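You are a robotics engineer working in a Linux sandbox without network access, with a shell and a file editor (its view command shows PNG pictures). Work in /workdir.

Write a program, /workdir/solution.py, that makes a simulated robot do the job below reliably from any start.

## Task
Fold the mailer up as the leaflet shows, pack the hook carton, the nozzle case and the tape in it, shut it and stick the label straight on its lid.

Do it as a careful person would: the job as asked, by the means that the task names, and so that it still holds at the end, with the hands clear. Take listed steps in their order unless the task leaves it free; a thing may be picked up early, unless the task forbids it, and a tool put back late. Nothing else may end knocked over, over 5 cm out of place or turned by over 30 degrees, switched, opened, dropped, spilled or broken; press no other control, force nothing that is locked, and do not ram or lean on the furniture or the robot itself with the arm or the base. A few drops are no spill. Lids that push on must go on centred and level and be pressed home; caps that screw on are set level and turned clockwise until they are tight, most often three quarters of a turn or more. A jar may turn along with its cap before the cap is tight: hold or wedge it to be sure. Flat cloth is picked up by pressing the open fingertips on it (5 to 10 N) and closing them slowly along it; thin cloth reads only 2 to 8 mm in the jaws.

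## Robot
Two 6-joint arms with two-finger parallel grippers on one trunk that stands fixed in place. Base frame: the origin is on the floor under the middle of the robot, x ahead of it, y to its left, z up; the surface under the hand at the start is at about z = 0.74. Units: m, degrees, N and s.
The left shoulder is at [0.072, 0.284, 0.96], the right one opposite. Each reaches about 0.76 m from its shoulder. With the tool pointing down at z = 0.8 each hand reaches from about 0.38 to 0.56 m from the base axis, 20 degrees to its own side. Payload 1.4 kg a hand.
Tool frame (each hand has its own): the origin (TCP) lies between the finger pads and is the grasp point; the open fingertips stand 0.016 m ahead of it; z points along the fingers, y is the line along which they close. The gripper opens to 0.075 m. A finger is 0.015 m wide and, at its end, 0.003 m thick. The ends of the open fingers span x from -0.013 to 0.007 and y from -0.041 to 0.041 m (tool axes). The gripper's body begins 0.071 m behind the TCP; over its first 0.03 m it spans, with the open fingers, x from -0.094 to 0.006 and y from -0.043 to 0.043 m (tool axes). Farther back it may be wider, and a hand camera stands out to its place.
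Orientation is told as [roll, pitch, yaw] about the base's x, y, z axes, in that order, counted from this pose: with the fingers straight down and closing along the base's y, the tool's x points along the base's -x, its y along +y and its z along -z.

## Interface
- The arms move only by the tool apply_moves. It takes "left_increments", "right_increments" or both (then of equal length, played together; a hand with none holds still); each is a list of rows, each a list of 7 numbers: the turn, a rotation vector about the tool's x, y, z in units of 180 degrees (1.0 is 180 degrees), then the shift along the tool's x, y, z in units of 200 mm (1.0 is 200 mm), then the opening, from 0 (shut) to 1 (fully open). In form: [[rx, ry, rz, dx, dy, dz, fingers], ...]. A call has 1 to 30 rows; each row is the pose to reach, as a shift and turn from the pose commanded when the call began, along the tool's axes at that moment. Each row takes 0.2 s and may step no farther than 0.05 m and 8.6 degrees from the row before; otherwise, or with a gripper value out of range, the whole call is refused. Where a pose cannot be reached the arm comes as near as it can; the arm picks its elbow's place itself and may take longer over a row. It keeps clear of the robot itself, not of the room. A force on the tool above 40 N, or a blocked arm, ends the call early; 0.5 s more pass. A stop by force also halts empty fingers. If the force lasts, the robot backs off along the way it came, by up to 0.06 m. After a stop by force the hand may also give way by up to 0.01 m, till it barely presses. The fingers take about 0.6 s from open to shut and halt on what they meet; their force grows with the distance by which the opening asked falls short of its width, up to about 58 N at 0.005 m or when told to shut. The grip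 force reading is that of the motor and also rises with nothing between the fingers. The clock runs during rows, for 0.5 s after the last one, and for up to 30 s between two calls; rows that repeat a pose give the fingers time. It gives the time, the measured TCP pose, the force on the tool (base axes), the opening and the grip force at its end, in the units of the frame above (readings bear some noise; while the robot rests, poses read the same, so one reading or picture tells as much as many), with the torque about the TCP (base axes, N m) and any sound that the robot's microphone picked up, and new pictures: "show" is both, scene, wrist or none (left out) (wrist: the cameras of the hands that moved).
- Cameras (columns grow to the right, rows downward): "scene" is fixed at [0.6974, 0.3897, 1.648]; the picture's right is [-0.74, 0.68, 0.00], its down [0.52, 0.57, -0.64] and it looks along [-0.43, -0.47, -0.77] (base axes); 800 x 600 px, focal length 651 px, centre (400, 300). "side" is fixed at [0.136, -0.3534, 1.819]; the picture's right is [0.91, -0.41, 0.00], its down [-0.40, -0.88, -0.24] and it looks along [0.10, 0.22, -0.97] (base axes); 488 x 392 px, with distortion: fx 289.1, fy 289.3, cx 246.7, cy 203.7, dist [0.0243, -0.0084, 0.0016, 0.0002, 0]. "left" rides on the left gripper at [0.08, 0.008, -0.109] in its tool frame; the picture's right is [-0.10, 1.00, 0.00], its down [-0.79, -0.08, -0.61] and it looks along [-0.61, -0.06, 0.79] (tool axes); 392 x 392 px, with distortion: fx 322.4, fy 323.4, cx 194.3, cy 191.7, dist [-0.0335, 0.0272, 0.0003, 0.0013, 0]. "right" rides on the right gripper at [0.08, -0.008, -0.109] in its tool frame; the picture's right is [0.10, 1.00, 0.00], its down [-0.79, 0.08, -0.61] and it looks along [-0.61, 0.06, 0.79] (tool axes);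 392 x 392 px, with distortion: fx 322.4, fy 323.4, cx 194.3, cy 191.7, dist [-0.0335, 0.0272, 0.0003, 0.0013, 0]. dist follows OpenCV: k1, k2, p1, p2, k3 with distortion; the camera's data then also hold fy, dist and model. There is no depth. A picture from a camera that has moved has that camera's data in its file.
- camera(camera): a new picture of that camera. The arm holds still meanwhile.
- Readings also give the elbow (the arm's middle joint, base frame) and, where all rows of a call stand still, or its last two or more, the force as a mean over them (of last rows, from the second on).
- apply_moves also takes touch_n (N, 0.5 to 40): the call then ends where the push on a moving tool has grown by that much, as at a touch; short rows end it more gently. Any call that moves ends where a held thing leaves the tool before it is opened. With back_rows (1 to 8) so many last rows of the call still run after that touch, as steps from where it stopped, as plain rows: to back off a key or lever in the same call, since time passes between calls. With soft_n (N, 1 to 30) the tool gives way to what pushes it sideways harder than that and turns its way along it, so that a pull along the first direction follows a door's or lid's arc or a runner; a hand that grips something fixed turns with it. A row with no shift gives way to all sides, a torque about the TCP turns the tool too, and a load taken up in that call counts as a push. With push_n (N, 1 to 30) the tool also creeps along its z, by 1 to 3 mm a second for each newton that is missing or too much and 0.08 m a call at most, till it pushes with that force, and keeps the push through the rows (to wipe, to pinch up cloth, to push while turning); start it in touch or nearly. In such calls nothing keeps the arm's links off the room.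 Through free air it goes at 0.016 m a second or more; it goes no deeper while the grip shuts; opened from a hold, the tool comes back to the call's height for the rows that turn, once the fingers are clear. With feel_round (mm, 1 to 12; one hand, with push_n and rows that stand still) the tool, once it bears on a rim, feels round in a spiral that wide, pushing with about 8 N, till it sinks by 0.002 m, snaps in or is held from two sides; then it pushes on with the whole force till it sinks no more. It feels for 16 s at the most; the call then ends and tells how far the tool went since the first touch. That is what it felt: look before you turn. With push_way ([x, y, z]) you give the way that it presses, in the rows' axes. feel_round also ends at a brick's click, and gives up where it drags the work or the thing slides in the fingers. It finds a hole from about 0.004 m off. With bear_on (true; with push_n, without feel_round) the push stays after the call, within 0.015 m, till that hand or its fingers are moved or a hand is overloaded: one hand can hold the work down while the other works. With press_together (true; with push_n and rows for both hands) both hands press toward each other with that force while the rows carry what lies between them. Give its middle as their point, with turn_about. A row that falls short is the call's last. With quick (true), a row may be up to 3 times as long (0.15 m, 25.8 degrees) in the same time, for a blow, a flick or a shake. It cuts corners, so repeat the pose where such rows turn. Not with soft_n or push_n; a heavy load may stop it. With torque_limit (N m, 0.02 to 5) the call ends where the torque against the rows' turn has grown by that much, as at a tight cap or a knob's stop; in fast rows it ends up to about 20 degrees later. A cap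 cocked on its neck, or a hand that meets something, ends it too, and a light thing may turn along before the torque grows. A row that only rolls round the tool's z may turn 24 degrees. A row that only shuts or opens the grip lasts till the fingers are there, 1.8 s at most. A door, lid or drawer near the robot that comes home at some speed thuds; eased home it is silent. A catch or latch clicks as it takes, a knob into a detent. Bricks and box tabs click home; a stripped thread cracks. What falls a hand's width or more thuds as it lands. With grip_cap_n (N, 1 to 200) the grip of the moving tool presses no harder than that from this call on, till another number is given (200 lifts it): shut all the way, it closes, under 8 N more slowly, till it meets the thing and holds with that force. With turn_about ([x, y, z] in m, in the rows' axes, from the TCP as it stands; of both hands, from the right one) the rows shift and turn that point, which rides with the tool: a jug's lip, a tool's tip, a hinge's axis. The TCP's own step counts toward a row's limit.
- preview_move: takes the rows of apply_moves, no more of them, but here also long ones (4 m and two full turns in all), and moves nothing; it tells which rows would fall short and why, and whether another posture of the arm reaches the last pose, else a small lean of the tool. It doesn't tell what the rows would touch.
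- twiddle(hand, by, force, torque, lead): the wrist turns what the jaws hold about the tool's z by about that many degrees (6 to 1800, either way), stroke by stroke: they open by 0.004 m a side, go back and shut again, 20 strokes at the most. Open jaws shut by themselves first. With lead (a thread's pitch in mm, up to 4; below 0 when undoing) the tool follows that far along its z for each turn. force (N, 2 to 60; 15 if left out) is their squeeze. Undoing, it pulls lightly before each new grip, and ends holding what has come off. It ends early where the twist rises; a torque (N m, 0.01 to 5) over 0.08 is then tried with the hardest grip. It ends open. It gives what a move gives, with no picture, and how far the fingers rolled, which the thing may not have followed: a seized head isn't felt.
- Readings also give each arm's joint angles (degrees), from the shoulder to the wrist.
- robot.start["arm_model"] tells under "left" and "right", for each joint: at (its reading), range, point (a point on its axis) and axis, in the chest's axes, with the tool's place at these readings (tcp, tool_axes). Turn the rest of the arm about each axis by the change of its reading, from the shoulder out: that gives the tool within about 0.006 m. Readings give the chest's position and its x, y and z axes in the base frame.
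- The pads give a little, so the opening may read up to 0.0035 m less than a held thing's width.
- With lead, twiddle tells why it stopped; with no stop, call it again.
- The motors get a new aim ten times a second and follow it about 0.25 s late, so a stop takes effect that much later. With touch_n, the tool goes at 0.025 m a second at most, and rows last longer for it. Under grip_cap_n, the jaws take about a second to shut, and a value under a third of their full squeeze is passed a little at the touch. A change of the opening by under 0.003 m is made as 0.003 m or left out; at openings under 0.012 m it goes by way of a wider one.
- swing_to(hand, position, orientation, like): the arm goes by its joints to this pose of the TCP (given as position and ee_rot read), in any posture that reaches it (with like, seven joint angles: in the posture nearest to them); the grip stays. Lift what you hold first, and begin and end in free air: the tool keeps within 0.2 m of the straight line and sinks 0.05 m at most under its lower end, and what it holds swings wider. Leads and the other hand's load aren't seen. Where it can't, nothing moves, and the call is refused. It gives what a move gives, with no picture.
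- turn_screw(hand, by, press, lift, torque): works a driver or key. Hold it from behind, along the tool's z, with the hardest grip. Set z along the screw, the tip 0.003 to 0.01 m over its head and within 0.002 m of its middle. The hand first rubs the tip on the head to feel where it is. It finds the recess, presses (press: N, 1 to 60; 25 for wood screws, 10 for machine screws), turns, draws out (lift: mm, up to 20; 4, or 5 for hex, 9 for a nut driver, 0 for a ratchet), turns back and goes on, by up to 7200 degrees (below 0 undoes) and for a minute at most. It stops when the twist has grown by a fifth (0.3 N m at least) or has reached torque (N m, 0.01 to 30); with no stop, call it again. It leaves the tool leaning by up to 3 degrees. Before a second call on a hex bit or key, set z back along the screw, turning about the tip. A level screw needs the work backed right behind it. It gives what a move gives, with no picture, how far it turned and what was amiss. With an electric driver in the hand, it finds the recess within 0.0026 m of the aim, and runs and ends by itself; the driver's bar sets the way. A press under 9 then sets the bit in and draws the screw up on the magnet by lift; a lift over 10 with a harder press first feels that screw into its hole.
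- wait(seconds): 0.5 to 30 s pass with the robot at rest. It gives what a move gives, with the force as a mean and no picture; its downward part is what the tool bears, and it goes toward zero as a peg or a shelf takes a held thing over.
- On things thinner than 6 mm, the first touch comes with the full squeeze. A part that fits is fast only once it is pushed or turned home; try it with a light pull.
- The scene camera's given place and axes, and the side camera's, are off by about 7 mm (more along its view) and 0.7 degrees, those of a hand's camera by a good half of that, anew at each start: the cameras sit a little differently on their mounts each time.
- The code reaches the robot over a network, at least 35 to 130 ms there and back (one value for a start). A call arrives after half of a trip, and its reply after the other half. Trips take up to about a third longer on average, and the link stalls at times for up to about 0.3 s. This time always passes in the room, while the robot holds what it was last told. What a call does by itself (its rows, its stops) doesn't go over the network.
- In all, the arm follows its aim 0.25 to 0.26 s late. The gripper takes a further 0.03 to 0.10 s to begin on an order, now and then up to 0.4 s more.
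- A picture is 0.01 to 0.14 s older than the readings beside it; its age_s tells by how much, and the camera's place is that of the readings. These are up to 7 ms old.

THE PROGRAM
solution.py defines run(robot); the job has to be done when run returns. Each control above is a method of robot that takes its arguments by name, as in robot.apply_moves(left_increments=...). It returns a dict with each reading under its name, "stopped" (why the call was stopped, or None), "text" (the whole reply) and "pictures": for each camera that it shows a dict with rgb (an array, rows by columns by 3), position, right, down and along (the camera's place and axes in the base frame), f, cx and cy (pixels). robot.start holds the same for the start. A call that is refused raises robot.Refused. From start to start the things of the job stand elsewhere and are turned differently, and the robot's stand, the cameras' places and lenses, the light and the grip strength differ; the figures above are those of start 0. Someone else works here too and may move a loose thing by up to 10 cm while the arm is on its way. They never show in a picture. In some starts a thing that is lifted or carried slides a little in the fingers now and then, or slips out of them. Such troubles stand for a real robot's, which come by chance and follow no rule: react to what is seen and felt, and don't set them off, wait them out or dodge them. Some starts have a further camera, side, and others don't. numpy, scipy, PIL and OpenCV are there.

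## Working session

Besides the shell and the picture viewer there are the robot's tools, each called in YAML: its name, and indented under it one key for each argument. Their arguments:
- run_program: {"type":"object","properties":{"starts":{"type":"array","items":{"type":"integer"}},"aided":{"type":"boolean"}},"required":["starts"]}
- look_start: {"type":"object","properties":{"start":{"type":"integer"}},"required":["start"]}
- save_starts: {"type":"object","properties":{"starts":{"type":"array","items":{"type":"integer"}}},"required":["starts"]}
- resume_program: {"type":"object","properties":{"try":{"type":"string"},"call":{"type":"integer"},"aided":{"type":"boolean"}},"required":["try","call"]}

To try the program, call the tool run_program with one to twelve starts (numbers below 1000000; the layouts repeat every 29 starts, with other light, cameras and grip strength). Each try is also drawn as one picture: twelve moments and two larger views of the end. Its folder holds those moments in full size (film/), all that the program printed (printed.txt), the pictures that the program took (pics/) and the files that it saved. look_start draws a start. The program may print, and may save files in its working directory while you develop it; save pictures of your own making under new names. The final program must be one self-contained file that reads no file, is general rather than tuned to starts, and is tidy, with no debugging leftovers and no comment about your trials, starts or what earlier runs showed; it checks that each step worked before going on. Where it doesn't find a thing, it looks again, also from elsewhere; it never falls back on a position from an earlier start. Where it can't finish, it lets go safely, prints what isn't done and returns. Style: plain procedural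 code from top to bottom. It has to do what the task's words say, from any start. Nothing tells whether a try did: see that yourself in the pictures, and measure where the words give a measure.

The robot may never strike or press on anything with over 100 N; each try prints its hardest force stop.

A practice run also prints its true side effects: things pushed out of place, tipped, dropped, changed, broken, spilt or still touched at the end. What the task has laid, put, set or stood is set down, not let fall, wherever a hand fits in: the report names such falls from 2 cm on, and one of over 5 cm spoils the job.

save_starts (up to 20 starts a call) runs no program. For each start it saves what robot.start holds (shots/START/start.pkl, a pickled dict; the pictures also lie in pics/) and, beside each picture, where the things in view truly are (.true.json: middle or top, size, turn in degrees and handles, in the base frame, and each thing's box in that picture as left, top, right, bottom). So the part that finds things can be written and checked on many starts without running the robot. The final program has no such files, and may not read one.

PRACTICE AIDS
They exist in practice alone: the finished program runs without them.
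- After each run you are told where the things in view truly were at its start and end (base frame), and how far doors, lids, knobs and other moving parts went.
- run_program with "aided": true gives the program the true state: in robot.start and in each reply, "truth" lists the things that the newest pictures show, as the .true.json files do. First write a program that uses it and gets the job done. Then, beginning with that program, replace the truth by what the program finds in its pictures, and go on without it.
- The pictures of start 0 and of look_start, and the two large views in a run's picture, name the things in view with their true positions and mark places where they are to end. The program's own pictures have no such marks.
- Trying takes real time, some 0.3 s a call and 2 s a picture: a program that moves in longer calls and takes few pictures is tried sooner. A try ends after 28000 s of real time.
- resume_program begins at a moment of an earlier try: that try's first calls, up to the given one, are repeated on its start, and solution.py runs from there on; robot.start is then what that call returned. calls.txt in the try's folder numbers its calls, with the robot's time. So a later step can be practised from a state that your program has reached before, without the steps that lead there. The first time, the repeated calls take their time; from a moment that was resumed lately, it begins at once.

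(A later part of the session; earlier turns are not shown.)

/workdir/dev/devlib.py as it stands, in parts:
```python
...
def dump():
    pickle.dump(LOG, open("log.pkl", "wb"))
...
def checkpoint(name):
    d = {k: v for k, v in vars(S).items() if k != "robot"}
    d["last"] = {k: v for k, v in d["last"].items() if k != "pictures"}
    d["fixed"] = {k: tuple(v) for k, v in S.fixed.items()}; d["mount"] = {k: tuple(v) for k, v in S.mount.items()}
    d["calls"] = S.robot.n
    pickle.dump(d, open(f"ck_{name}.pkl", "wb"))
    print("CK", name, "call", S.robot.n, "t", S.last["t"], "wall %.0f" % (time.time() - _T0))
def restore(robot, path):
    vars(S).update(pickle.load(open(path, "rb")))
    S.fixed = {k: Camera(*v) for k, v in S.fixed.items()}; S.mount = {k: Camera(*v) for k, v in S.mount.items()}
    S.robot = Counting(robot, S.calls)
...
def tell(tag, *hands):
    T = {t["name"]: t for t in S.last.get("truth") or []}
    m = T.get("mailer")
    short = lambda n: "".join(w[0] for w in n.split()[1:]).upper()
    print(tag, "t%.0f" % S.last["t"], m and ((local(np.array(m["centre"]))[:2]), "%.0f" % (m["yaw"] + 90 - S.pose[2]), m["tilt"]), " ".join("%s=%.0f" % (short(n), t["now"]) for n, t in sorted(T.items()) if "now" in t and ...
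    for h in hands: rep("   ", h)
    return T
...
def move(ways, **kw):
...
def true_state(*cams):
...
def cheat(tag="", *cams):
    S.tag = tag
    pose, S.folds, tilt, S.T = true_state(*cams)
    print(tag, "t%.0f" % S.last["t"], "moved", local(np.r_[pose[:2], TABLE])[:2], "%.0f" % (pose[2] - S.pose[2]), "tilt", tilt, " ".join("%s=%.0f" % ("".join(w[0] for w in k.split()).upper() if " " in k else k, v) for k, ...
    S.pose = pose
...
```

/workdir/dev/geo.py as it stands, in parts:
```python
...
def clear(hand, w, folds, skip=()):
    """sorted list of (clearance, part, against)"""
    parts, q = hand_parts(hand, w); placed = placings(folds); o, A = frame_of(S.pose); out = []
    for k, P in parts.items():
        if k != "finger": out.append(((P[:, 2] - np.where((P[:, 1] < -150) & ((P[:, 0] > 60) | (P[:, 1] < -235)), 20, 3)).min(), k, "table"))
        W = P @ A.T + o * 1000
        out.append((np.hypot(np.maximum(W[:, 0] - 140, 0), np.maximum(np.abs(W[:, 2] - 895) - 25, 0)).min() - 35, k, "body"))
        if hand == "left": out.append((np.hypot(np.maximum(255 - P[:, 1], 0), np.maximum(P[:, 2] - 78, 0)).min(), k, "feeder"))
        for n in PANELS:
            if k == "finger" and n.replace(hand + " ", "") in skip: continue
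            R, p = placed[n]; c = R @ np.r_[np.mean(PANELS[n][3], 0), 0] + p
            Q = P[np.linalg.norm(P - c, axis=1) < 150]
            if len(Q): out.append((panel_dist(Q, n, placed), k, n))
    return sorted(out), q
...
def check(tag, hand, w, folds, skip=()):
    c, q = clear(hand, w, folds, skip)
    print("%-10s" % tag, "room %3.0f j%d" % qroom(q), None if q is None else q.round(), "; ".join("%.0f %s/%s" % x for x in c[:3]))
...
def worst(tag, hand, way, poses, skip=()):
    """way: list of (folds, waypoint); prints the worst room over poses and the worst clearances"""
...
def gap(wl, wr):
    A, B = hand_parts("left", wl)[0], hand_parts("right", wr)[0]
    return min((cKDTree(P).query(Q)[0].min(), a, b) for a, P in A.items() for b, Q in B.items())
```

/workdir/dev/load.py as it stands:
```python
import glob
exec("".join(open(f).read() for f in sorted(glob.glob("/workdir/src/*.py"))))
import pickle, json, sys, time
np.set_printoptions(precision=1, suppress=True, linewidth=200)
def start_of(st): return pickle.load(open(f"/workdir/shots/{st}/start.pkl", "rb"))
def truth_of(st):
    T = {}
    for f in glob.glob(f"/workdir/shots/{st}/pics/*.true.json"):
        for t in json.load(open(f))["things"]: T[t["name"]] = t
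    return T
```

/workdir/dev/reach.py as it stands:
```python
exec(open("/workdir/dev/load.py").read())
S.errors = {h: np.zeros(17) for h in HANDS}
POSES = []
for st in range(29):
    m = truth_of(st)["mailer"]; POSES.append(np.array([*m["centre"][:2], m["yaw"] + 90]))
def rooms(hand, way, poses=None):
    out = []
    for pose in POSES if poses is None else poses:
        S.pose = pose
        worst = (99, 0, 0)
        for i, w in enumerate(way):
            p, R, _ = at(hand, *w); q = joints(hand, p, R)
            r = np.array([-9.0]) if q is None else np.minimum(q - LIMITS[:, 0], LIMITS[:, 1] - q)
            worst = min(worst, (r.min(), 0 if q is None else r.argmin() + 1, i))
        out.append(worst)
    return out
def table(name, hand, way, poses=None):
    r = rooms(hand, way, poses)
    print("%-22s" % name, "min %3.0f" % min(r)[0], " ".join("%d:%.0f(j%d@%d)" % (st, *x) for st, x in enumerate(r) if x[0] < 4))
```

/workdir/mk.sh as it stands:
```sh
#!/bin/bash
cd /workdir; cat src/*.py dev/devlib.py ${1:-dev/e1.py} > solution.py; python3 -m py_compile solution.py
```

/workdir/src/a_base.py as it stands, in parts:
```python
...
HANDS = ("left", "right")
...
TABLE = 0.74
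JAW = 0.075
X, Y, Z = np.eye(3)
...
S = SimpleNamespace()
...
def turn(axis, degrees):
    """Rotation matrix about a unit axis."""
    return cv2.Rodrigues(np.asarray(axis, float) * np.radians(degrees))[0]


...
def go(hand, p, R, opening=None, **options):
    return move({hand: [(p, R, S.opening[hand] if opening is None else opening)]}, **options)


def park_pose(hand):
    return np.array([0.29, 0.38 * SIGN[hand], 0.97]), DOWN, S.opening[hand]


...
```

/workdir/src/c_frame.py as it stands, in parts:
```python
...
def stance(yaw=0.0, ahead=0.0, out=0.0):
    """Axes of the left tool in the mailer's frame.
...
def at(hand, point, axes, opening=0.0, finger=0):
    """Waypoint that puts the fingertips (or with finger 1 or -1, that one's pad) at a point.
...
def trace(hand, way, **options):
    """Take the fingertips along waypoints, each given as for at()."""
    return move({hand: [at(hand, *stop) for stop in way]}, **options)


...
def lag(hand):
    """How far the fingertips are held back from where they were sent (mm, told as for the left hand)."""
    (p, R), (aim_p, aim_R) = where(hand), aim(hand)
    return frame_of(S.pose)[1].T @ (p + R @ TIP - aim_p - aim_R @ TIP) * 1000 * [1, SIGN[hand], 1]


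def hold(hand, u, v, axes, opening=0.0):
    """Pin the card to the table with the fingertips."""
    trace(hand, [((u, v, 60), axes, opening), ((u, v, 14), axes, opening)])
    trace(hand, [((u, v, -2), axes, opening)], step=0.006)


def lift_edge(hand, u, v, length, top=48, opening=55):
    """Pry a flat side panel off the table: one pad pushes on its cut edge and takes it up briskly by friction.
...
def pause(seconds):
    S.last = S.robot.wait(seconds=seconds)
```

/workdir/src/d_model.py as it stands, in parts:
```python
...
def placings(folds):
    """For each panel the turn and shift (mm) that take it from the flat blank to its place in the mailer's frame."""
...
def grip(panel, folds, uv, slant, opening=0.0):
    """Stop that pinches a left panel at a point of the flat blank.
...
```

resume_program:
  try: "043_start28"
  call: 61
  aided: true

```text
start 28: the program ran to its end; ended at 198 s after 50 calls; force stops 0; side effects: order box right front ear is still touched; picture: runs/047_start28/film.png
truly, at the start (base frame, m): mailer middle [0.33, 0.002, 0.741], turned -86.0 degrees; hook carton middle [0.574, -0.285, 0.752], turned -83.0 degrees; mailer inside top [0.334, 0.002, 0.743], turned -86.0 degrees; nozzle case middle [0.494, -0.289, 0.752], turned -93.0 degrees; tape middle [0.414, -0.293, 0.752], turned 93.0 degrees; label middle [0.349, 0.374, 0.815], turned -88.0 degrees; mailer left outer wall middle [0.321, 0.127, 0.741], turned to -0.0 degrees (shut 90.0, open 0.0); mailer left wall top middle [0.319, 0.163, 0.741], turned to 0.0 degrees (shut 90.0, open 0.0); mailer left back ear middle [0.407, 0.121, 0.741], turned to 0.0 degrees (shut 90.0, open 0.0); mailer left front ear middle [0.237, 0.109, 0.741], turned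 to -0.0 degrees (shut 90.0, open 0.0); mailer left inner wall middle [0.316, 0.198, 0.741], turned to 0.0 degrees (shut 90.0, open 0.0); mailer back wall middle [0.416, 0.007, 0.741], turned to -0.0 degrees (shut 90.0, open 0.0); mailer front wall middle [0.244, -0.004, 0.741], turned to 0.0 degrees (shut 90.0, open 0.0); mailer left lid wing middle [0.494, 0.119, 0.741], turned to 0.0 degrees (shut 90.0, open 0.0); mailer lid middle [0.501, 0.013, 0.741], turned to -0.0 degrees (shut 90.0, open 0.0); mailer right outer wall middle [0.338, -0.124, 0.741], turned to -0.0 degrees (shut 90.0, open 0.0)
truly, at the end (base frame, m): mailer middle [0.366, 0.041, 0.754], turned -73.0 degrees; hook carton middle [0.574, -0.285, 0.752], turned -83.0 degrees; mailer inside top [0.37, 0.042, 0.755], turned -73.0 degrees; nozzle case middle [0.494, -0.289, 0.752], turned -93.0 degrees; tape middle [0.414, -0.293, 0.752], turned 93.0 degrees; label middle [0.349, 0.374, 0.815], turned -88.0 degrees; mailer right front ear middle [0.367, -0.077, 0.792], turned to -18.0 degrees (shut 90.0, open 0.0); mailer right outer wall middle [0.403, -0.079, 0.755], turned to 1.4 degrees (shut 90.0, open 0.0); mailer right wall top middle [0.414, -0.114, 0.756], turned to 0.2 degrees (shut 90.0, open 0.0); mailer right inner wall middle [0.425, -0.147, 0.757], turned to 0.1 degrees (shut 90.0, open 0.0); mailer front wall middle [0.339, 0.032, 0.787], turned to 126.4 degrees (shut 90.0, open 0.0); mailer right back ear middle [0.477, -0.041, 0.756], turned to 24.6 degrees (shut 90.0, open 0.0); mailer back wall middle [0.447, 0.066, 0.746], turned to 21.2 degrees (shut 90.0, open 0.0); label feeder middle [0.386, 0.375, 0.777], turned -88.0 degrees; mailer right lid wing middle [0.559, -0.01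, 0.757], turned to 0.3 degrees (shut 90.0, open 0.0); order tray middle [0.494, -0.289, 0.746], turned -87.0 degrees
truly, parts that move: mailer left outer wall turns from 90 (shut) to 0 (open) degrees: -0 at the start, -0 to 0.3 on the way, 0.3 at the end; mailer left wall top turns from 90 (shut) to 0 (open) degrees: 0 at the start, 0 to 0 on the way, 0 at the end; mailer left back ear turns from 90 (shut) to 0 (open) degrees: 0 at the start, 0 to 0.1 on the way, 0.1 at the end; mailer left front ear turns from 90 (shut) to 0 (open) degrees: -0 at the start, -1.4 to 0.3 on the way, -1.2 at the end; mailer left inner wall turns from 90 (shut) to 0 (open) degrees: 0 at the start, 0 to 0 on the way, -0 at the end; mailer back wall turns from 90 (shut) to 0 (open) degrees: -0 at the start, -0 to 25.3 on the way, 21.2 at the end; mailer front wall turns from 90 (shut) to 0 (open) degrees: 0 at the start, -0.1 to 135.4 on the way, 126.4 at the end; mailer left lid wing turns from 90 (shut) to 0 (open) degrees: 0 at the start, 0 to 0 on the way, 0 at the end
lifted t91 (array([ 6.8, -4.2]), '-0', 0) RBE=25 RFE=16
in t94 (array([ 6.8, -4.2]), '-0', 0) RFE=27
    r tip [ -91.9 -106.9   18.5] lag [ 0.1 -0.7  0.7] rot [-0.5 -0.3 -0.2] F [ 0.6 -0.7  1.6] op 34.2 
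pinched t100 (array([ 7.1, -3.2]), '-0', 0) BW=23 RBE=25 RFE=45
    r tip [ -91.9 -106.5   18.7] lag [ 0.1 -0.2  0.9] rot [-0.1  0.1 -0.2] F [-0.1  0.3 -0.2] op 2.1 
f30 t102 (array([11.4, -0.5]), '1', 4) BW=25 FW=24 RBE=25 RFE=44
    r tip [ -73.1 -105.1   40.6] lag [5.6 1.2 6. ] rot [ 0.4 -2.2  0.4] F [-2.8 -0.5  3.7] op 2.1 
f60 t103 (array([12.4,  3.9]), '2', 3) BW=23 FW=54 RBE=25 RFE=28
    r tip [ -55.5 -108.6   43.7] lag [7.6 1.3 3.5] rot [ 1.  -2.8  0.3] F [-2.4  0.6  4.3] op 2.1 
f80 t105 (array([11.4,  0.6]), '-1', 2) BW=22 FW=76 RBE=25 RFE=16
    r tip [ -53.1 -110.6   42.9] lag [1.7 1.6 2.9] rot [ 0.8 -1.3  0.5] F [0.5 0.6 2.1] op 2.1 
f100 t106 (array([21. , -1.7]), '-4', 3) BW=22 FW=94 RBE=25 RFE=8
    r tip [ -42.  -110.2   42.9] lag [4.2 2.7 4.2] rot [ 1.4 -2.   0.6] F [3.5 0.1 0. ] op 2.1 
f115 t108 (array([31.9, -3.7]), '-9', 4) BW=22 FW=108 RBE=25 RFE=3
    r tip [ -33.5 -107.9   45.3] lag [6.7 5.  8.4] rot [ 3.1 -2.4 -0.3] F [ 3.4  0.3 -1.3] op 2.1 
f130 t109 (array([20.9,  1. ]), '-3', 4) BW=20 FW=124 RBE=25 RFE=-10
    r tip [ -28.5 -108.3   40.2] lag [5.1 4.1 6.3] rot [ 2.3 -1.7 -0.6] F [-1.1  0.6  3. ] op 2.1 
f140 t110 (array([17.7,  0.4]), '-2', 3) BW=20 FW=135 RBE=25 RFE=-15
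    r tip [ -25.3 -108.4   36.6] lag [3.9 3.6 5.5] rot [ 2.1 -1.4 -0.5] F [-2.7 -0.4  3.1] op 2.1 
CK b call 90 t 110.2 wall 60
rest t117 (array([10.4,  0.3]), '0', 14) BW=20 FW=75 LFE=-1 RBE=25 RFE=1
peak t122 (array([29.6, -1.7]), '-2', 10) BW=20 FW=129 RBE=25 RFE=-15
    r tip [ -28.9 -110.7   34.8] lag [0.3 1.3 3.7] rot [ 1.4 -1.   0.1] F [-3.   0.1  2.6] op 2.1 
rest t154 (array([-5. ,  4.5]), '5', 20) BW=20 FW=69 LFE=-1 RBE=25 RFE=2 RWT=-1
peak t159 (array([36.1, -0.4]), '-2', 14) BW=20 FW=126 RBE=25 RFE=-16
    r tip [ -28.8 -110.4   34.9] lag [0.4 1.6 3.8] rot [ 1.3 -0.7  0.1] F [-4.1  0.8  1.8] op 2.1 
rest t194 (array([-26.2,  14.3]), '19', 20) BW=20 FW=68 LFE=-1 RBE=25 RFE=-14
peak t198 (array([28. ,  3.9]), '2', 13) BW=21 FW=126 RBE=25 RFE=-18 ROW=1
    r tip [ -29.5 -110.3   35.3] lag [-0.2  1.7  4.2] rot [ 1.1 -0.9  0.4] F [-0.1 -1.7  1.9] op 2.1
```

```bash
cd /workdir && sed -i 's/        if hand == "left": out.append((np.hypot(np.maximum(255/        if hand == "left" and FEEDER: out.append((np.hypot(np.maximum(255/; s/^_F = {}/_F = {}; FEEDER = False/' dev/geo.py && cat > dev/p1.py <<'EOF'
exec(open("/workdir/dev/geo.py").read())
def fe(th, b, slant=45, op=0, uv=(-92, 113)):
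    return grip("left front ear", {"front": th, "left front ear": b}, uv, -slant, op)
ys = (-0.12, -0.05, 0.03, 0.11)
for back in (85,):
 for th, b, x, yaw in ((0, 45, 0.43, -18), (30, 45, 0.43, -18), (60, 30, 0.41, -15), (80, 15, 0.39, -12), (100, 3, 0.37, -10), (115, -6, 0.35, -12), (130, -13, 0.34, -14), (140, -17, 0.34, -15), (150, -22, 0.33, -18)):
    worst("f%d" % th, "left", [({"back": back, "front": th, "left front ear": b, "left wing": -10}, fe(th, b))], [(x, y, yaw) for y in ys], ("front ear",))
for y in ys:
  for x in (0.30, 0.34):
    for yaw in (-30, -20, -10):
        S.pose = np.array([x, y, yaw]); check("%.2f %.2f %d" % (x, y, yaw), "left", fe(150, -21), {"back": 85, "front": 150, "left front ear": -21}, ("front ear", "front"))
EOF
python3 dev/p1.py
```

```text
f0       0 room  24 j3 (0.43, 0.03, -18) | 13 cam/table; 17 finger/front; 25 house/table
f30      0 room  50 j5 (0.43, 0.11, -18) | 17 finger/front; 36 finger/left outer; 41 finger/base
f60      0 room  39 j4 (0.41, 0.11, -15) | 17 finger/front; 33 finger/left outer; 40 finger/base
f80      0 room  33 j4 (0.39, 0.11, -12) | 18 finger/front; 31 house/table; 32 finger/left outer
f100     0 room  13 j6 (0.37, -0.12, -10) | 18 finger/front; 22 house/table; 25 house/left inner
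f115     0 room   2 j6 (0.35, -0.12, -12) | 17 house/table; 18 finger/front; 24 house/left inner
f130     0 room  -4 j6 (0.34, -0.12, -14) | 0 cam/left wing; 18 finger/front; 19 house/table
f140     0 room  -7 j6 (0.34, -0.12, -15) | 0 cam/left wing; 18 finger/front; 22 house/table
f150     0 room -10 j6 (0.33, -0.12, -18) | 7 cam/left wing; 18 finger/front; 22 finger/left outer
0.30 -0.12 -30 room  -3 j4 [ 28.  73.  57.  91.  50. 116.] 16 cam/left wing; 21 finger/left outer; 27 house/table
0.30 -0.12 -20 room  -9 j6 [ 27.  61.  82.  71.  44. 127.] 16 cam/left wing; 21 finger/left outer; 27 house/table
0.30 -0.12 -10 room -23 j6 [ 28.  51. 103.  51.  39. 141.] 16 cam/left wing; 21 finger/left outer; 27 house/table
0.34 -0.12 -30 room  -9 j0 None 16 cam/left wing; 21 finger/left outer; 27 house/table
0.34 -0.12 -20 room  -6 j6 [ 25.  69.  65.  82.  46. 124.] 16 cam/left wing; 21 finger/left outer; 27 house/table
0.34 -0.12 -10 room -19 j6 [ 25.  57.  89.  61.  40. 137.] 16 cam/left wing; 21 finger/left outer; 27 house/table
0.30 -0.05 -30 room  -1 j4 [ 19.  68.  70.  89.  56. 109.] 16 cam/left wing; 21 finger/left outer; 27 house/table
0.30 -0.05 -20 room   2 j6 [ 18.  59.  90.  74.  50. 116.] 16 cam/left wing; 21 finger/left outer; 27 house/table
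0.30 -0.05 -10 room  -9 j6 [ 17.  50. 107.  58.  44. 127.] 16 cam/left wing; 21 finger/left outer; 27 house/table
0.34 -0.05 -30 room -13 j4 [ 18.  79.  47. 101.  57. 107.] 16 cam/left wing; 21 finger/left outer; 27 house/table
0.34 -0.05 -20 room   3 j6 [ 16.  66.  74.  83.  51. 115.] 16 cam/left wing; 21 finger/left outer; 27 house/table
0.34 -0.05 -10 room  -6 j6 [ 15.  56.  94.  66.  45. 124.] 16 cam/left wing; 21 finger/left outer; 27 house/table
0.30 0.03 -30 room  -0 j4 [  9.  66.  76.  88.  64. 100.] 16 cam/left wing; 21 finger/left outer; 27 house/table
0.30 0.03 -20 room  11 j4 [  6.  58.  93.  77.  59. 106.] 16 cam/left wing; 21 finger/left outer; 27 house/table
0.30 0.03 -10 room   6 j6 [  3.  51. 108.  65.  53. 112.] 16 cam/left wing; 21 finger/left outer; 27 house/table
0.34 0.03 -30 room -11 j4 [  8.  75.  57.  99.  65. 100.] 16 cam/left wing; 21 finger/left outer; 27 house/table
0.34 0.03 -20 room   2 j4 [  5.  64.  78.  86.  59. 105.] 16 cam/left wing; 21 finger/left outer; 27 house/table
0.34 0.03 -10 room   6 j6 [  3.  56.  96.  73.  53. 112.] 16 cam/left wing; 21 finger/left outer; 27 house/table
0.30 0.11 -30 room  -3 j4 [-3. 66. 77. 91. 73. 93.] 16 cam/left wing; 21 finger/left outer; 27 house/table
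0.30 0.11 -20 room   7 j4 [-7. 59. 91. 81. 69. 97.] 16 cam/left wing; 21 finger/left outer; 27 house/table
0.30 0.11 -10 room  16 j4 [-11.  53. 105.  72.  64. 101.] 16 cam/left wing; 21 finger/left outer; 27 house/table
0.34 0.11 -30 room -13 j4 [ -3.  75.  57. 101.  73.  93.] 16 cam/left wing; 21 finger/left outer; 27 house/table
0.34 0.11 -20 room  -2 j4 [-6. 66. 76. 90. 68. 97.] 16 cam/left wing; 21 finger/left outer; 27 house/table
0.34 0.11 -10 room   9 j4 [-10.  58.  92.  79.  63. 102.] 16 cam/left wing; 21 finger/left outer; 27 house/table
```

```bash
cd /workdir && cat > src/e_walls.py <<'EOF'
# ---------------------------------------------------------------- front and back wall

def ear_grip(wall, angle, bend, slant, opening=0.0, back=0.0):
    """Stop that pinches the ear of the front or back wall, the hand slanting toward the wall's upper edge."""
    s = 1 if wall == "back" else -1
    uv = np.array([92 * s, 113]) + back * turn(Z, -s * slant)[:2, 1]
    return grip("left %s ear" % wall, {wall: angle, "left %s ear" % wall: bend}, uv, s * slant, opening)


def carry(hand, way, **options):
    """Go through (mailer's pose, stop) pairs, taking the mailer along."""
    waypoints = []
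    for pose, stop in way:
        S.pose = np.array(pose, float)
        waypoints.append(at(hand, *stop))
    move({hand: waypoints}, **options)


def park(hand):
    go(hand, *park_pose(hand), step=0.045)


def take_ear(wall, slant):
    """Pry the right ear of a flat wall off the table and pinch it."""
    u = 78 if wall == "back" else -78
    pin = stance(-90, 5 if wall == "back" else 15, 20)
    hold("left", u, 55, pin)
    locate()
    lift_edge("right", u, 139.5, 49.5)
    point, axes, _ = ear_grip(wall, 0, 45, slant)
    trace("right", [(point + [0, 55, 35], axes, 34), (point + [0, 52, 0], axes, 34)])
    trace("right", [(point, axes, 34)], step=0.015)
    trace("right", [(point, axes, 0)], rest=3)
    trace("left", [((u, 55, 70), pin)])
    park("left")


def raise_back_wall(y):
    trace("right", [ear_grip("back", angle, 50, 0) for angle in (0, 15, 30, 42, 54)], step=0.015)
    carry("right", [((0.35, y, -15), ear_grip("back", 54, 50, 0))], step=0.015)
    pause(2)
    trace("right", [ear_grip("back", 40, 45, 0), ear_grip("back", 26, 34, 0)], step=0.015)
    trace("right", [ear_grip("back", 26, 34, 0, 20)], rest=2)
    locate()
    trace("right", [ear_grip("back", 24, 40, 40, 20)])
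    trace("right", [ear_grip("back", 24, 40, 40)], rest=3)
    way = [((x, y, yaw), ear_grip("back", angle, bend, 40)) for angle, bend, x, yaw in [
        (40, 48, 0.35, -12), (60, 40, 0.36, -8), (80, 20, 0.38, -4), (100, 0, 0.39, 0), (120, -8, 0.39, 0),
        (135, -12, 0.39, 0), (149, -14, 0.39, 0)]]
    carry("right", way, step=0.015)
    pause(8)
    carry("right", way[:2:-1] + [((0.43, y, 18), ear_grip("back", 86, 10, 40))], step=0.015)
    trace("right", [ear_grip("back", 86, 10, 40, 25)], rest=3)
    trace("right", [ear_grip("back", 86, 10, 40, 25, 55)])
    trace("right", [((20, 190, 110), stance(0, 3, 8), 55)])
    locate()


FRONT_GRIP = (-54, 55, 48), stance(-90, 0, 22)


def raise_front_wall(y):
    way = [((x, y, yaw), ear_grip("front", angle, bend, 45)) for angle, bend, x, yaw in [
        (30, 45, 0.43, 18), (60, 30, 0.41, 15), (80, 15, 0.39, 14), (100, 3, 0.37, 14), (120, -6, 0.35, 18)]]
    carry("right", way, step=0.015)
    pause(5)
    carry("right", [way[-2], ((0.39, y, 0), ear_grip("front", 92, 15, 45))], step=0.015)
    locate()
    point, axes = FRONT_GRIP
    trace("left", [(point - 60 * axes[:, 2], axes, 45)])
    trace("left", [(point, axes, 45)], step=0.02)
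    trace("left", [(point, axes, 0)], rest=3)
EOF
cat >> dev/devlib.py <<'EOF'

def locate(tag=""):
    cheat(tag)
EOF
cat > dev/e1.py <<'EOF'
def run(robot):
    restore(robot, "/workdir/runs/036_start28/ck_a.pkl")
    y = 0.04
    raise_back_wall(y)
    take_ear("front", 45); checkpoint("a")
    raise_front_wall(y); tell("handover", "left", "right")
    trace("right", [ear_grip("front", 90, 10, 45, 25)], rest=3)
    trace("right", [ear_grip("front", 90, 10, 45, 25, 55)])
    trace("left", [(np.array(FRONT_GRIP[0]) - [0, 0, 5], FRONT_GRIP[1])], step=0.005)
    park("right"); locate("held"); tell("held", "left"); checkpoint("b")
    dump()
EOF
./mk.sh
```

```text
(no output)
```

resume_program:
  try: "036_start28"
  call: 49
  aided: true

```text
start 28: the program ran to its end; ended at 147 s after 46 calls; force stops 0; side effects: order box front is still touched; picture: runs/048_start28/film.png
truly, at the start (base frame, m): mailer middle [0.33, 0.002, 0.741], turned -86.0 degrees; hook carton middle [0.574, -0.285, 0.752], turned -83.0 degrees; mailer inside top [0.334, 0.002, 0.743], turned -86.0 degrees; nozzle case middle [0.494, -0.289, 0.752], turned -93.0 degrees; tape middle [0.414, -0.293, 0.752], turned 93.0 degrees; label middle [0.349, 0.374, 0.815], turned -88.0 degrees; mailer left outer wall middle [0.321, 0.127, 0.741], turned to -0.0 degrees (shut 90.0, open 0.0); mailer left wall top middle [0.319, 0.163, 0.741], turned to 0.0 degrees (shut 90.0, open 0.0); mailer left back ear middle [0.407, 0.121, 0.741], turned to 0.0 degrees (shut 90.0, open 0.0); mailer left front ear middle [0.237, 0.109, 0.741], turned to -0.0 degrees (shut 90.0, open 0.0); mailer left inner wall middle [0.316, 0.198, 0.741], turned to 0.0 degrees (shut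 90.0, open 0.0); mailer back wall middle [0.416, 0.007, 0.741], turned to -0.0 degrees (shut 90.0, open 0.0); mailer front wall middle [0.244, -0.004, 0.741], turned to 0.0 degrees (shut 90.0, open 0.0); mailer left lid wing middle [0.494, 0.119, 0.741], turned to 0.0 degrees (shut 90.0, open 0.0); mailer lid middle [0.501, 0.013, 0.741], turned to -0.0 degrees (shut 90.0, open 0.0); mailer right outer wall middle [0.338, -0.124, 0.741], turned to -0.0 degrees (shut 90.0, open 0.0)
truly, at the end (base frame, m): mailer middle [0.391, 0.045, 0.742], turned -83.0 degrees; hook carton middle [0.574, -0.285, 0.752], turned -83.0 degrees; mailer inside top [0.395, 0.046, 0.743], turned -83.0 degrees; nozzle case middle [0.494, -0.289, 0.752], turned -93.0 degrees; tape middle [0.414, -0.293, 0.752], turned 93.0 degrees; label middle [0.349, 0.374, 0.815], turned -88.0 degrees; mailer left front ear middle [0.324, 0.152, 0.773], turned to 1.2 degrees (shut 90.0, open 0.0); mailer front wall middle [0.337, 0.039, 0.774], turned to 90.0 degrees (shut 90.0, open 0.0); mailer left outer wall middle [0.376, 0.17, 0.742], turned to 0.7 degrees (shut 90.0, open 0.0); mailer left wall top middle [0.372, 0.206, 0.742], turned to 1.1 degrees (shut 90.0, open 0.0); mailer left back ear middle [0.437, 0.165, 0.772], turned to 0.6 degrees (shut 90.0, open 0.0); mailer back wall middle [0.451, 0.052, 0.774], turned to 78.8 degrees (shut 90.0, open 0.0); mailer left lid wing middle [0.456, 0.16, 0.857], turned to 0.1 degrees (shut 90.0, open 0.0); mailer left inner wall middle [0.368, 0.241, 0.744], turned to 0.2 degrees (shut 90.0, open 0.0); mailer lid middle [0.468, 0.054, 0.857], turned to -1.1 degrees (shut 90.0, open 0.0); mailer right front ear middle [0.354, -0.073, 0.773], turned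 to 10.2 degrees (shut 90.0, open 0.0)
truly, parts that move: mailer left outer wall turns from 90 (shut) to 0 (open) degrees: -0 at the start, -0 to 0.8 on the way, 0.7 at the end; mailer left wall top turns from 90 (shut) to 0 (open) degrees: 0 at the start, 0 to 1.2 on the way, 1.1 at the end; mailer left back ear turns from 90 (shut) to 0 (open) degrees: 0 at the start, 0 to 0.6 on the way, 0.6 at the end; mailer left front ear turns from 90 (shut) to 0 (open) degrees: -0 at the start, -0 to 1.3 on the way, 1.2 at the end; mailer left inner wall turns from 90 (shut) to 0 (open) degrees: 0 at the start, 0 to 0.2 on the way, 0.2 at the end; mailer back wall turns from 90 (shut) to 0 (open) degrees: -0 at the start, -0 to 142.2 on the way, 78.8 at the end; mailer front wall turns from 90 (shut) to 0 (open) degrees: 0 at the start, -0.3 to 114.2 on the way, 90 at the end; mailer left lid wing turns from 90 (shut) to 0 (open) degrees: 0 at the start, 0 to 0.1 on the way, 0.1 at the end
 t73 moved [3.2 0.8] -1 tilt 0 back=24 RBE=27 front=1
 t100 moved [15.6 21.2] -6 tilt 0 back=24 lid=-2 RBE=3 RW=-16 front=1
 t105 moved [0. 0.] 0 tilt 0 LFE=1 LT=1 back=81 lid=-2 RBE=3 RW=-16
CK a call 81 t 122.8 wall 113
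 t135 moved [-10.7   8.9] 7 tilt 2 LFE=1 LT=1 RFE=7 back=79 lid=-1 RBE=3 RW=-16 front=90
handover t141 (array([ 9.4, -3.2]), '-0', 2) FW=90 LFE=1 LWT=1 RBE=3 RFE=8
    l tip [-53.3  56.2  47.7] lag [ 0.7  1.2 -0.3] rot [-0.1  0.4  0. ] F [-0.2 -0.1  0.2] op 2.7 
    r tip [ -50.6 -115.7   39.7] lag [ 0.6 -0.1  0.5] rot [-0.1 -0.5  0.3] F [ 1.9 -1.4  0.2] op 2.1 
held t147 moved [ 3.6 -3.5] 0 tilt 0 LFE=1 LT=1 RFE=10 back=79 lid=-1 RBE=3 RW=-16 front=90
held t147 (array([ 7.5, -1.9]), '-0', 0) BW=79 FW=90 LFE=1 LWT=1 L=-1 RFE=10
    l tip [-56.8  57.4  43.7] lag [ 0.8 -1.1  0.7] rot [-0.4  0.1 -0.1] F [-0.4  0.7  1.9] op 2.7 
CK b call 95 t 147.2 wall 173
```

```bash
cd /workdir && python3 dev/show.py 048 "[-2,-1]" 600 2; cat > dev/p1.py <<'EOF'
exec(open("/workdir/dev/geo.py").read())
WORK = [(0.39, y, 0) for y in (-0.12, 0, 0.12)]
def face(name, F, uv, off):
    R, p = placings(F)[name]; return R @ [*uv, off] + p
for b, off, st in ((0, -12, (0, 0, 42)), (45, -7, (0, 10, 48)), (75, -7, (10, 40, 35)), (105, -6, (15, 45, 25)), (138, -5, (15, 48, 28))):
    F = {"back": 80, "front": 90, "left back ear": b}; w = (face("left back ear", F, (82, 123), off), stance(*st), 0)
    worst("b%d" % b, "left", [(F, w)], WORK); print("      gap", gap((*FRONT_GRIP, 3), w))
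for b, off, st in ((0, -12, (-60, 20, 15)), (45, -7, (0, 25, 35)), (90, -7, (-15, 28, 35)), (138, -6, (-60, 10, 45))):
    F = {"back": 80, "front": 90, "left back ear": 78, "left front ear": b}; w = (face("left front ear", F, (-84, 123), off), stance(*st), 0)
    worst("f%d" % b, "left", [(F, w)], WORK); print("      gap", gap((*FRONT_GRIP, 3), w))
EOF
python3 dev/p1.py
```

```text
b0       0 room  35 j4 (0.39, 0.12, 0) | 1 finger/left back ear; 11 house/left wing; 24 finger/left outer
      gap (np.float64(173.9921142193814), 'house', 'house')
b45      0 room  39 j5 (0.39, 0.12, 0) | 0 finger/left back ear; 17 house/left wing; 25 finger/left wing
      gap (np.float64(164.75847421917638), 'house', 'house')
b75      0 room  36 j3 (0.39, 0, 0) | 2 finger/left back ear; 26 finger/left outer; 28 house/left wing
      gap (np.float64(131.59483088000798), 'house', 'house')
b105     0 room  27 j3 (0.39, 0.12, 0) | 3 finger/left back ear; 26 finger/base; 27 finger/left outer
      gap (np.float64(101.43269413318437), 'house', 'house')
b138     0 room  27 j3 (0.39, 0.12, 0) | 2 finger/left back ear; 20 finger/back; 25 finger/base
      gap (np.float64(89.76810251325358), 'house', 'house')
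f0       0 room  24 j3 (0.39, 0.12, 0) | 3 finger/left front ear; 17 finger/front; 29 finger/left outer
      gap (np.float64(51.836090835104045), 'house', 'house')
f45      0 room  32 j3 (0.39, 0, 0) | 1 finger/left front ear; 24 finger/left outer; 28 finger/front
      gap (np.float64(135.1047609270522), 'house', 'house')
f90      0 room  33 j3 (0.39, 0.12, 0) | 3 finger/left front ear; 22 finger/front; 23 finger/left back ear
      gap (np.float64(95.3331946486815), 'house', 'house')
f138     0 room  43 j5 (0.39, 0.12, 0) | 2 finger/left front ear; 12 finger/front; 23 finger/base
      gap (np.float64(59.704321366905), 'house', 'house')
```

View /workdir/v/a.png

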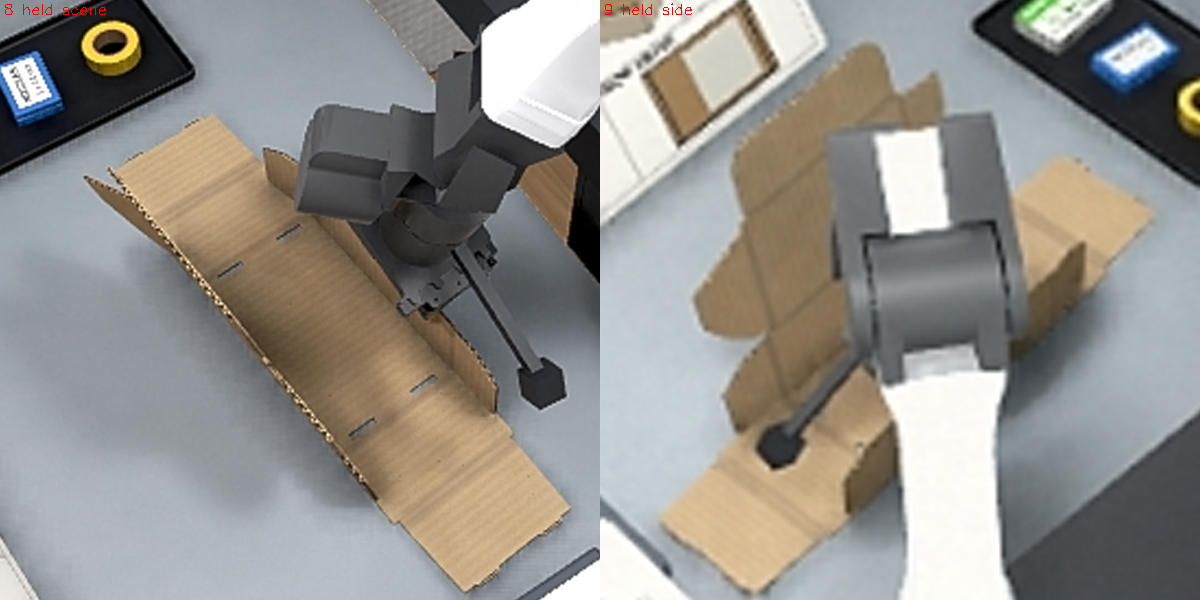

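```bash
cd /workdir && cat > src/f_sides.py <<'EOF'
# ---------------------------------------------------------------- ears and side walls

def bear_down(hand, point, axes, force):
    """Lower the shut fingers from this point till they press on the mailer with about that force."""
    point = np.array(point, float)
    for _ in range(5):
        missing = force / STIFFNESS - lag(hand)[2]
        if missing < 1:
            break
        point[2] -= missing
        trace(hand, [(point, axes)], step=0.005)


def insist(hand, stop, most=30):
    """Make up for what the arm gives under a springy load at this stop."""
    for _ in range(2):
        extra = -lag(hand)
        trace(hand, [(stop[0] + extra * min(1, most / np.linalg.norm(extra)), *stop[1:])], step=0.01)


EAR_STANCES = {"back": {0: (0, 0, 42), 45: (0, 10, 48), 75: (10, 40, 35), 105: (15, 45, 25), 138: (15, 48, 28)},
               "front": {0: (-45, 20, 20), 45: (0, 25, 35), 90: (-15, 28, 35), 138: (-60, 10, 45)}}


def fold_ear(hand, wall, peak):
    """Push an ear round from behind with the shut fingertips, so far that it springs back to square."""
    def stop(bend, along=33, off=5):
        R, p = placings({wall: S.folds[wall], "left %s ear" % wall: bend})["left %s ear" % wall]
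        stances = EAR_STANCES[wall]
        angles = [np.interp(bend, list(stances), column) for column in zip(*stances.values())]
        return R @ [83 if wall == "back" else -83, 90 + along, -off] + p, stance(*angles)

    first = min(S.folds["%s %s ear" % (hand, wall)], 60)
    point, axes = stop(first, off=18)
    trace(hand, [(point + [0, 60, 60], axes, 0), (point + [0, 45, 10], axes, 0), (point, axes, 0)])
    trace(hand, [stop(bend) for bend in np.linspace(first, peak, 10)], step=0.015)
    insist(hand, stop(peak))
    true_state(hand); tell("peak", *HANDS)
    pause(3)
    trace(hand, [stop(bend) for bend in (115, 90)] + [stop(70, off=12)], step=0.015)
    point, axes = stop(70, off=12)
    trace(hand, [(point + [0, 45, 60], axes, 0)])
EOF
sed -i 's/^JAW = 0.075/JAW = 0.075\nSTIFFNESS = 2.7  # of an arm against an upward push, N per mm/' src/a_base.py
cat > dev/e1.py <<'EOF'
def run(robot):
    restore(robot, "/workdir/runs/048_start28/ck_b.pkl")
    bear_down("left", np.array(FRONT_GRIP[0]) + [-3.6, 3.5, -5], FRONT_GRIP[1], 15); locate(); tell("", "left")
    trace("right", [((60, 200, 130), stance(0, 0, 30), 0)])
    fold_ear("right", "back", 138); locate("back ear")
    fold_ear("right", "front", 138); locate("front ear"); checkpoint("a")
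    dump()
EOF
./mk.sh
```

```text
(no output)
```

resume_program:
  try: "048_start28"
  call: 95
  aided: true

```text
start 28: the program ran to its end; ended at 180 s after 25 calls; force stops 0; side effects: order box front is still touched; picture: runs/049_start28/film.png
truly, at the start (base frame, m): mailer middle [0.33, 0.002, 0.741], turned -86.0 degrees; hook carton middle [0.574, -0.285, 0.752], turned -83.0 degrees; mailer inside top [0.334, 0.002, 0.743], turned -86.0 degrees; nozzle case middle [0.494, -0.289, 0.752], turned -93.0 degrees; tape middle [0.414, -0.293, 0.752], turned 93.0 degrees; label middle [0.349, 0.374, 0.815], turned -88.0 degrees; mailer left outer wall middle [0.321, 0.127, 0.741], turned to -0.0 degrees (shut 90.0, open 0.0); mailer left wall top middle [0.319, 0.163, 0.741], turned to 0.0 degrees (shut 90.0, open 0.0); mailer left back ear middle [0.407, 0.121, 0.741], turned to 0.0 degrees (shut 90.0, open 0.0); mailer left front ear middle [0.237, 0.109, 0.741], turned to -0.0 degrees (shut 90.0, open 0.0); mailer left inner wall middle [0.316, 0.198, 0.741], turned to 0.0 degrees (shut 90.0, open 0.0); mailer back wall middle [0.416, 0.007, 0.741], turned to -0.0 degrees (shut 90.0, open 0.0); mailer front wall middle [0.244, -0.004, 0.741], turned to 0.0 degrees (shut 90.0, open 0.0); mailer left lid wing middle [0.494, 0.119, 0.741], turned to 0.0 degrees (shut 90.0, open 0.0); mailer lid middle [0.501, 0.013, 0.741], turned to -0.0 degrees (shut 90.0, open 0.0); mailer right outer wall middle [0.338, -0.124, 0.741], turned to -0.0 degrees (shut 90.0, open 0.0)
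truly, at the end (base frame, m): mailer middle [0.391, 0.045, 0.742], turned -83.0 degrees; hook carton middle [0.574, -0.285, 0.752], turned -83.0 degrees; mailer inside top [0.395, 0.045, 0.743], turned -83.0 degrees; nozzle case middle [0.494, -0.289, 0.752], turned -93.0 degrees; tape middle [0.414, -0.293, 0.752], turned 93.0 degrees; label middle [0.349, 0.374, 0.815], turned -88.0 degrees; mailer left front ear middle [0.324, 0.152, 0.773], turned to 1.1 degrees (shut 90.0, open 0.0); mailer front wall middle [0.337, 0.038, 0.774], turned to 90.2 degrees (shut 90.0, open 0.0); mailer left outer wall middle [0.376, 0.17, 0.742], turned to 0.7 degrees (shut 90.0, open 0.0); mailer right front ear middle [0.372, -0.055, 0.773], turned to 73.8 degrees (shut 90.0, open 0.0); mailer right wall top middle [0.41, -0.116, 0.742], turned to -0.2 degrees (shut 90.0, open 0.0); mailer right inner wall middle [0.414, -0.151, 0.742], turned to -0.1 degrees (shut 90.0, open 0.0); mailer right outer wall middle [0.406, -0.08, 0.742], turned to 0.5 degrees (shut 90.0, open 0.0); mailer right back ear middle [0.448, -0.046, 0.779], turned to 72.0 degrees (shut 90.0, open 0.0); mailer left wall top middle [0.372, 0.206, 0.742], turned to 1.1 degrees (shut 90.0, open 0.0); mailer left back ear middle [0.443, 0.166, 0.77], turned to 0.6 degrees (shut 90.0, open 0.0)
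truly, parts that move: mailer left outer wall turns from 90 (shut) to 0 (open) degrees: -0 at the start, -0 to 0.8 on the way, 0.7 at the end; mailer left wall top turns from 90 (shut) to 0 (open) degrees: 0 at the start, 0 to 1.2 on the way, 1.1 at the end; mailer left back ear turns from 90 (shut) to 0 (open) degrees: 0 at the start, 0 to 0.6 on the way, 0.6 at the end; mailer left front ear turns from 90 (shut) to 0 (open) degrees: -0 at the start, -0 to 1.3 on the way, 1.1 at the end; mailer left inner wall turns from 90 (shut) to 0 (open) degrees: 0 at the start, 0 to 0.2 on the way, 0.2 at the end; mailer back wall turns from 90 (shut) to 0 (open) degrees: -0 at the start, -0 to 142.2 on the way, 66.4 at the end; mailer front wall turns from 90 (shut) to 0 (open) degrees: 0 at the start, -0.3 to 114.2 on the way, 90.2 at the end; mailer left lid wing turns from 90 (shut) to 0 (open) degrees: 0 at the start, 0 to 0.1 on the way, 0.1 at the end
 t149 moved [0. 0.] 0 tilt 0 LFE=1 LT=1 RFE=10 back=79 lid=-1 RBE=3 RW=-16 front=90
 t149 (array([ 7.5, -1.9]), '-0', 0) BW=79 FW=90 LFE=1 LWT=1 L=-1 RFE=10
    l tip [-57.4  57.6  42.3] lag [ 0.2 -0.9  5.4] rot [-0.3  0.3 -0.1] F [-1.7  2.6 19.2] op 2.7 
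peak t158 (array([ 7.5, -1.9]), '-0', 0) BW=66 FW=90 LFE=1 LWT=1 RBE=126 RFE=10 RLW=-16
    l tip [-57.2  57.4  42.3] lag [ 0.4 -1.1  5.4] rot [-0.3  0.3 -0.1] F [-1.7  3.3 20.5] op 2.7 
    r tip [ 32.9 -69.   34.4] lag [-1.9 -1.2 -0.7] rot [-0.5  0.4 -0.1] F [-2.7 -1.1  1.4] op 0.0 
back ear t165 moved [0. 0.] 0 tilt 0 LFE=1 LT=1 RFE=10 back=79 lid=-1 RBE=72 RW=-16 front=90
peak t173 (array([ 7.5, -1.9]), '-0', 0) BW=66 FW=90 LFE=1 LWT=1 RBE=72 RFE=128
    l tip [-57.2  57.2  42.3] lag [ 0.4 -1.3  5.4] rot [-0.4  0.3 -0.1] F [-1.8  3.7 19.6] op 2.7 
    r tip [-27.  -69.7  30.5] lag [ 2.8 -1.9 -0.1] rot [-0.5 -0.7 -0.1] F [ 2.1 -0.2 -1.5] op 0.0 
front ear t180 moved [0. 0.] 0 tilt 0 LFE=1 LT=1 RFE=74 back=79 lid=-1 RBE=72 RW=-16 front=90
CK a call 120 t 179.8 wall 284
```

```bash
cd /workdir && cat > dev/p1.py <<'EOF'
exec(open("/workdir/dev/geo.py").read())
S.pose = np.array([0.39, 0.045, 7]); S.folds = {"back": 79, "front": 90, "left wing": -16, "left back ear": 3}
def stop(bend, along=33, off=5, wall="back"):
    R, p = placings({wall: S.folds[wall], "left %s ear" % wall: bend})["left %s ear" % wall]
    stances = EAR_STANCES[wall]
    angles = [np.interp(bend, list(stances), column) for column in zip(*stances.values())]
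    return R @ [83 if wall == "back" else -83, 90 + along, -off] + p, stance(*angles), 0
point, axes, _ = stop(3, off=18)
S.pose[1] *= -1; S.pose[2] *= -1
for i, w in enumerate([((60, 200, 130), stance(0, 0, 30), 0), (point + [0, 60, 60], axes, 0), (point + [0, 45, 10], axes, 0), (point, axes, 0)] + [stop(b) for b in np.linspace(3, 138, 10)]):
    check(str(i), "left", w, dict(S.folds, **{"left back ear": 3 + max(0, i - 4) * 15}), ("back ear",))
EOF
python3 dev/p1.py; python3 dev/show.py 049 "[2,3,4]" 500 3
```

```text
0          room  19 j4 [ 8. 50. 60. 69. 60.  2.] 66 finger/left wing; 126 finger/left inner; 131 finger/left top
1          room  26 j4 [ 6. 58. 60. 62. 48. -1.] 50 finger/left wing; 84 finger/left inner; 85 house/left wing
2          room  36 j4 [ 8. 62. 64. 52. 48.  2.] 37 finger/left inner; 37 finger/left outer; 37 finger/left top
3          room  41 j3 [13. 63. 66. 45. 48.  9.] 15 house/left wing; 26 finger/left outer; 29 finger/left wing
4          room  46 j5 [14. 59. 72. 42. 48.  9.] 14 house/left wing; 24 finger/left outer; 27 finger/left wing
5          room  44 j5 [13. 55. 81. 34. 46.  9.] 17 house/left wing; 25 finger/left outer; 28 finger/left wing
6          room  43 j5 [13. 52. 89. 26. 45.  9.] 18 house/left wing; 26 finger/left wing; 26 finger/left outer
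7          room  43 j5 [14. 47. 98. 15. 45. 11.] 16 house/left wing; 19 finger/left wing; 27 finger/left outer
8          room  53 j5 [ 18.  37. 117.  -9.  55.  17.] 23 house/left wing; 27 finger/left outer; 28 finger/back
9          room  45 j3 [ 22.  33. 130. -29.  66.  23.] 27 finger/left outer; 28 finger/back; 30 finger/base
10         room  43 j3 [ 26.  31. 132. -32.  75.  27.] 28 finger/left outer; 28 finger/back; 28 finger/base
11         room  42 j3 [ 29.  31. 133. -34.  81.  31.] 27 finger/back; 28 finger/base; 28 finger/left outer
12         room  42 j3 [ 30.  32. 133. -37.  81.  31.] 25 finger/back; 27 finger/base; 30 house/left front ear
13         room  43 j3 [ 30.  34. 132. -39.  80.  31.] 20 finger/back; 26 finger/base; 28 finger/lid
```

View /workdir/runs/049_start28/film.png

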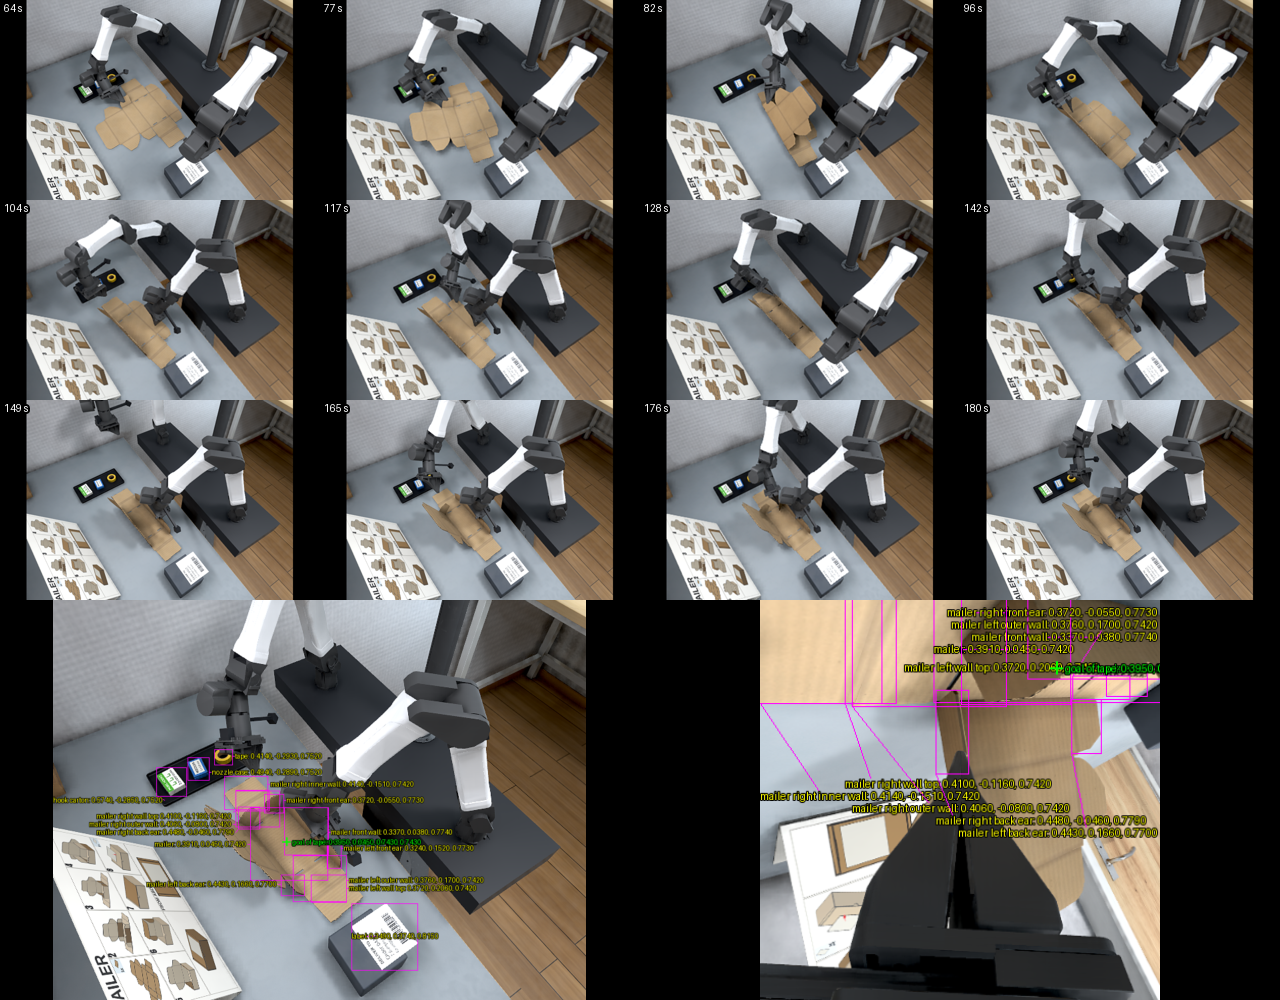

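```bash
cd /workdir && cat > dev/e1.py <<'EOF'
def run(robot):
    restore(robot, "/workdir/runs/048_start28/ck_b.pkl")
    bear_down("left", np.array(FRONT_GRIP[0]) + [-3.6, 3.5, -5], FRONT_GRIP[1], 15); checkpoint("a")
    hand, wall = "right", "back"
    def stop(bend, along=33, off=5):
        R, p = placings({wall: S.folds[wall], "left %s ear" % wall: bend})["left %s ear" % wall]
        stances = EAR_STANCES[wall]
        angles = [np.interp(bend, list(stances), column) for column in zip(*stances.values())]
        return R @ [83 if wall == "back" else -83, 90 + along, -off] + p, stance(*angles), 0
    point, axes, _ = stop(3, off=18)
    for i, w in enumerate([((60, 200, 130), stance(0, 0, 30), 0), (point + [0, 45, 10], axes, 0), (point, axes, 0)] + [stop(b) for b in np.linspace(3, 138, 10)]):
        trace(hand, [w], step=0.015); S.tag = str(i); f = true_state("scene")[1]; print(i, {k: round(a) for k, a in f.items() if k in ("back", "lid", "right wing", "right back ear", "flap")}, lag(hand), S.last["right_ft_force"])
    dump()
EOF
./mk.sh
```

```text
(no output)
```

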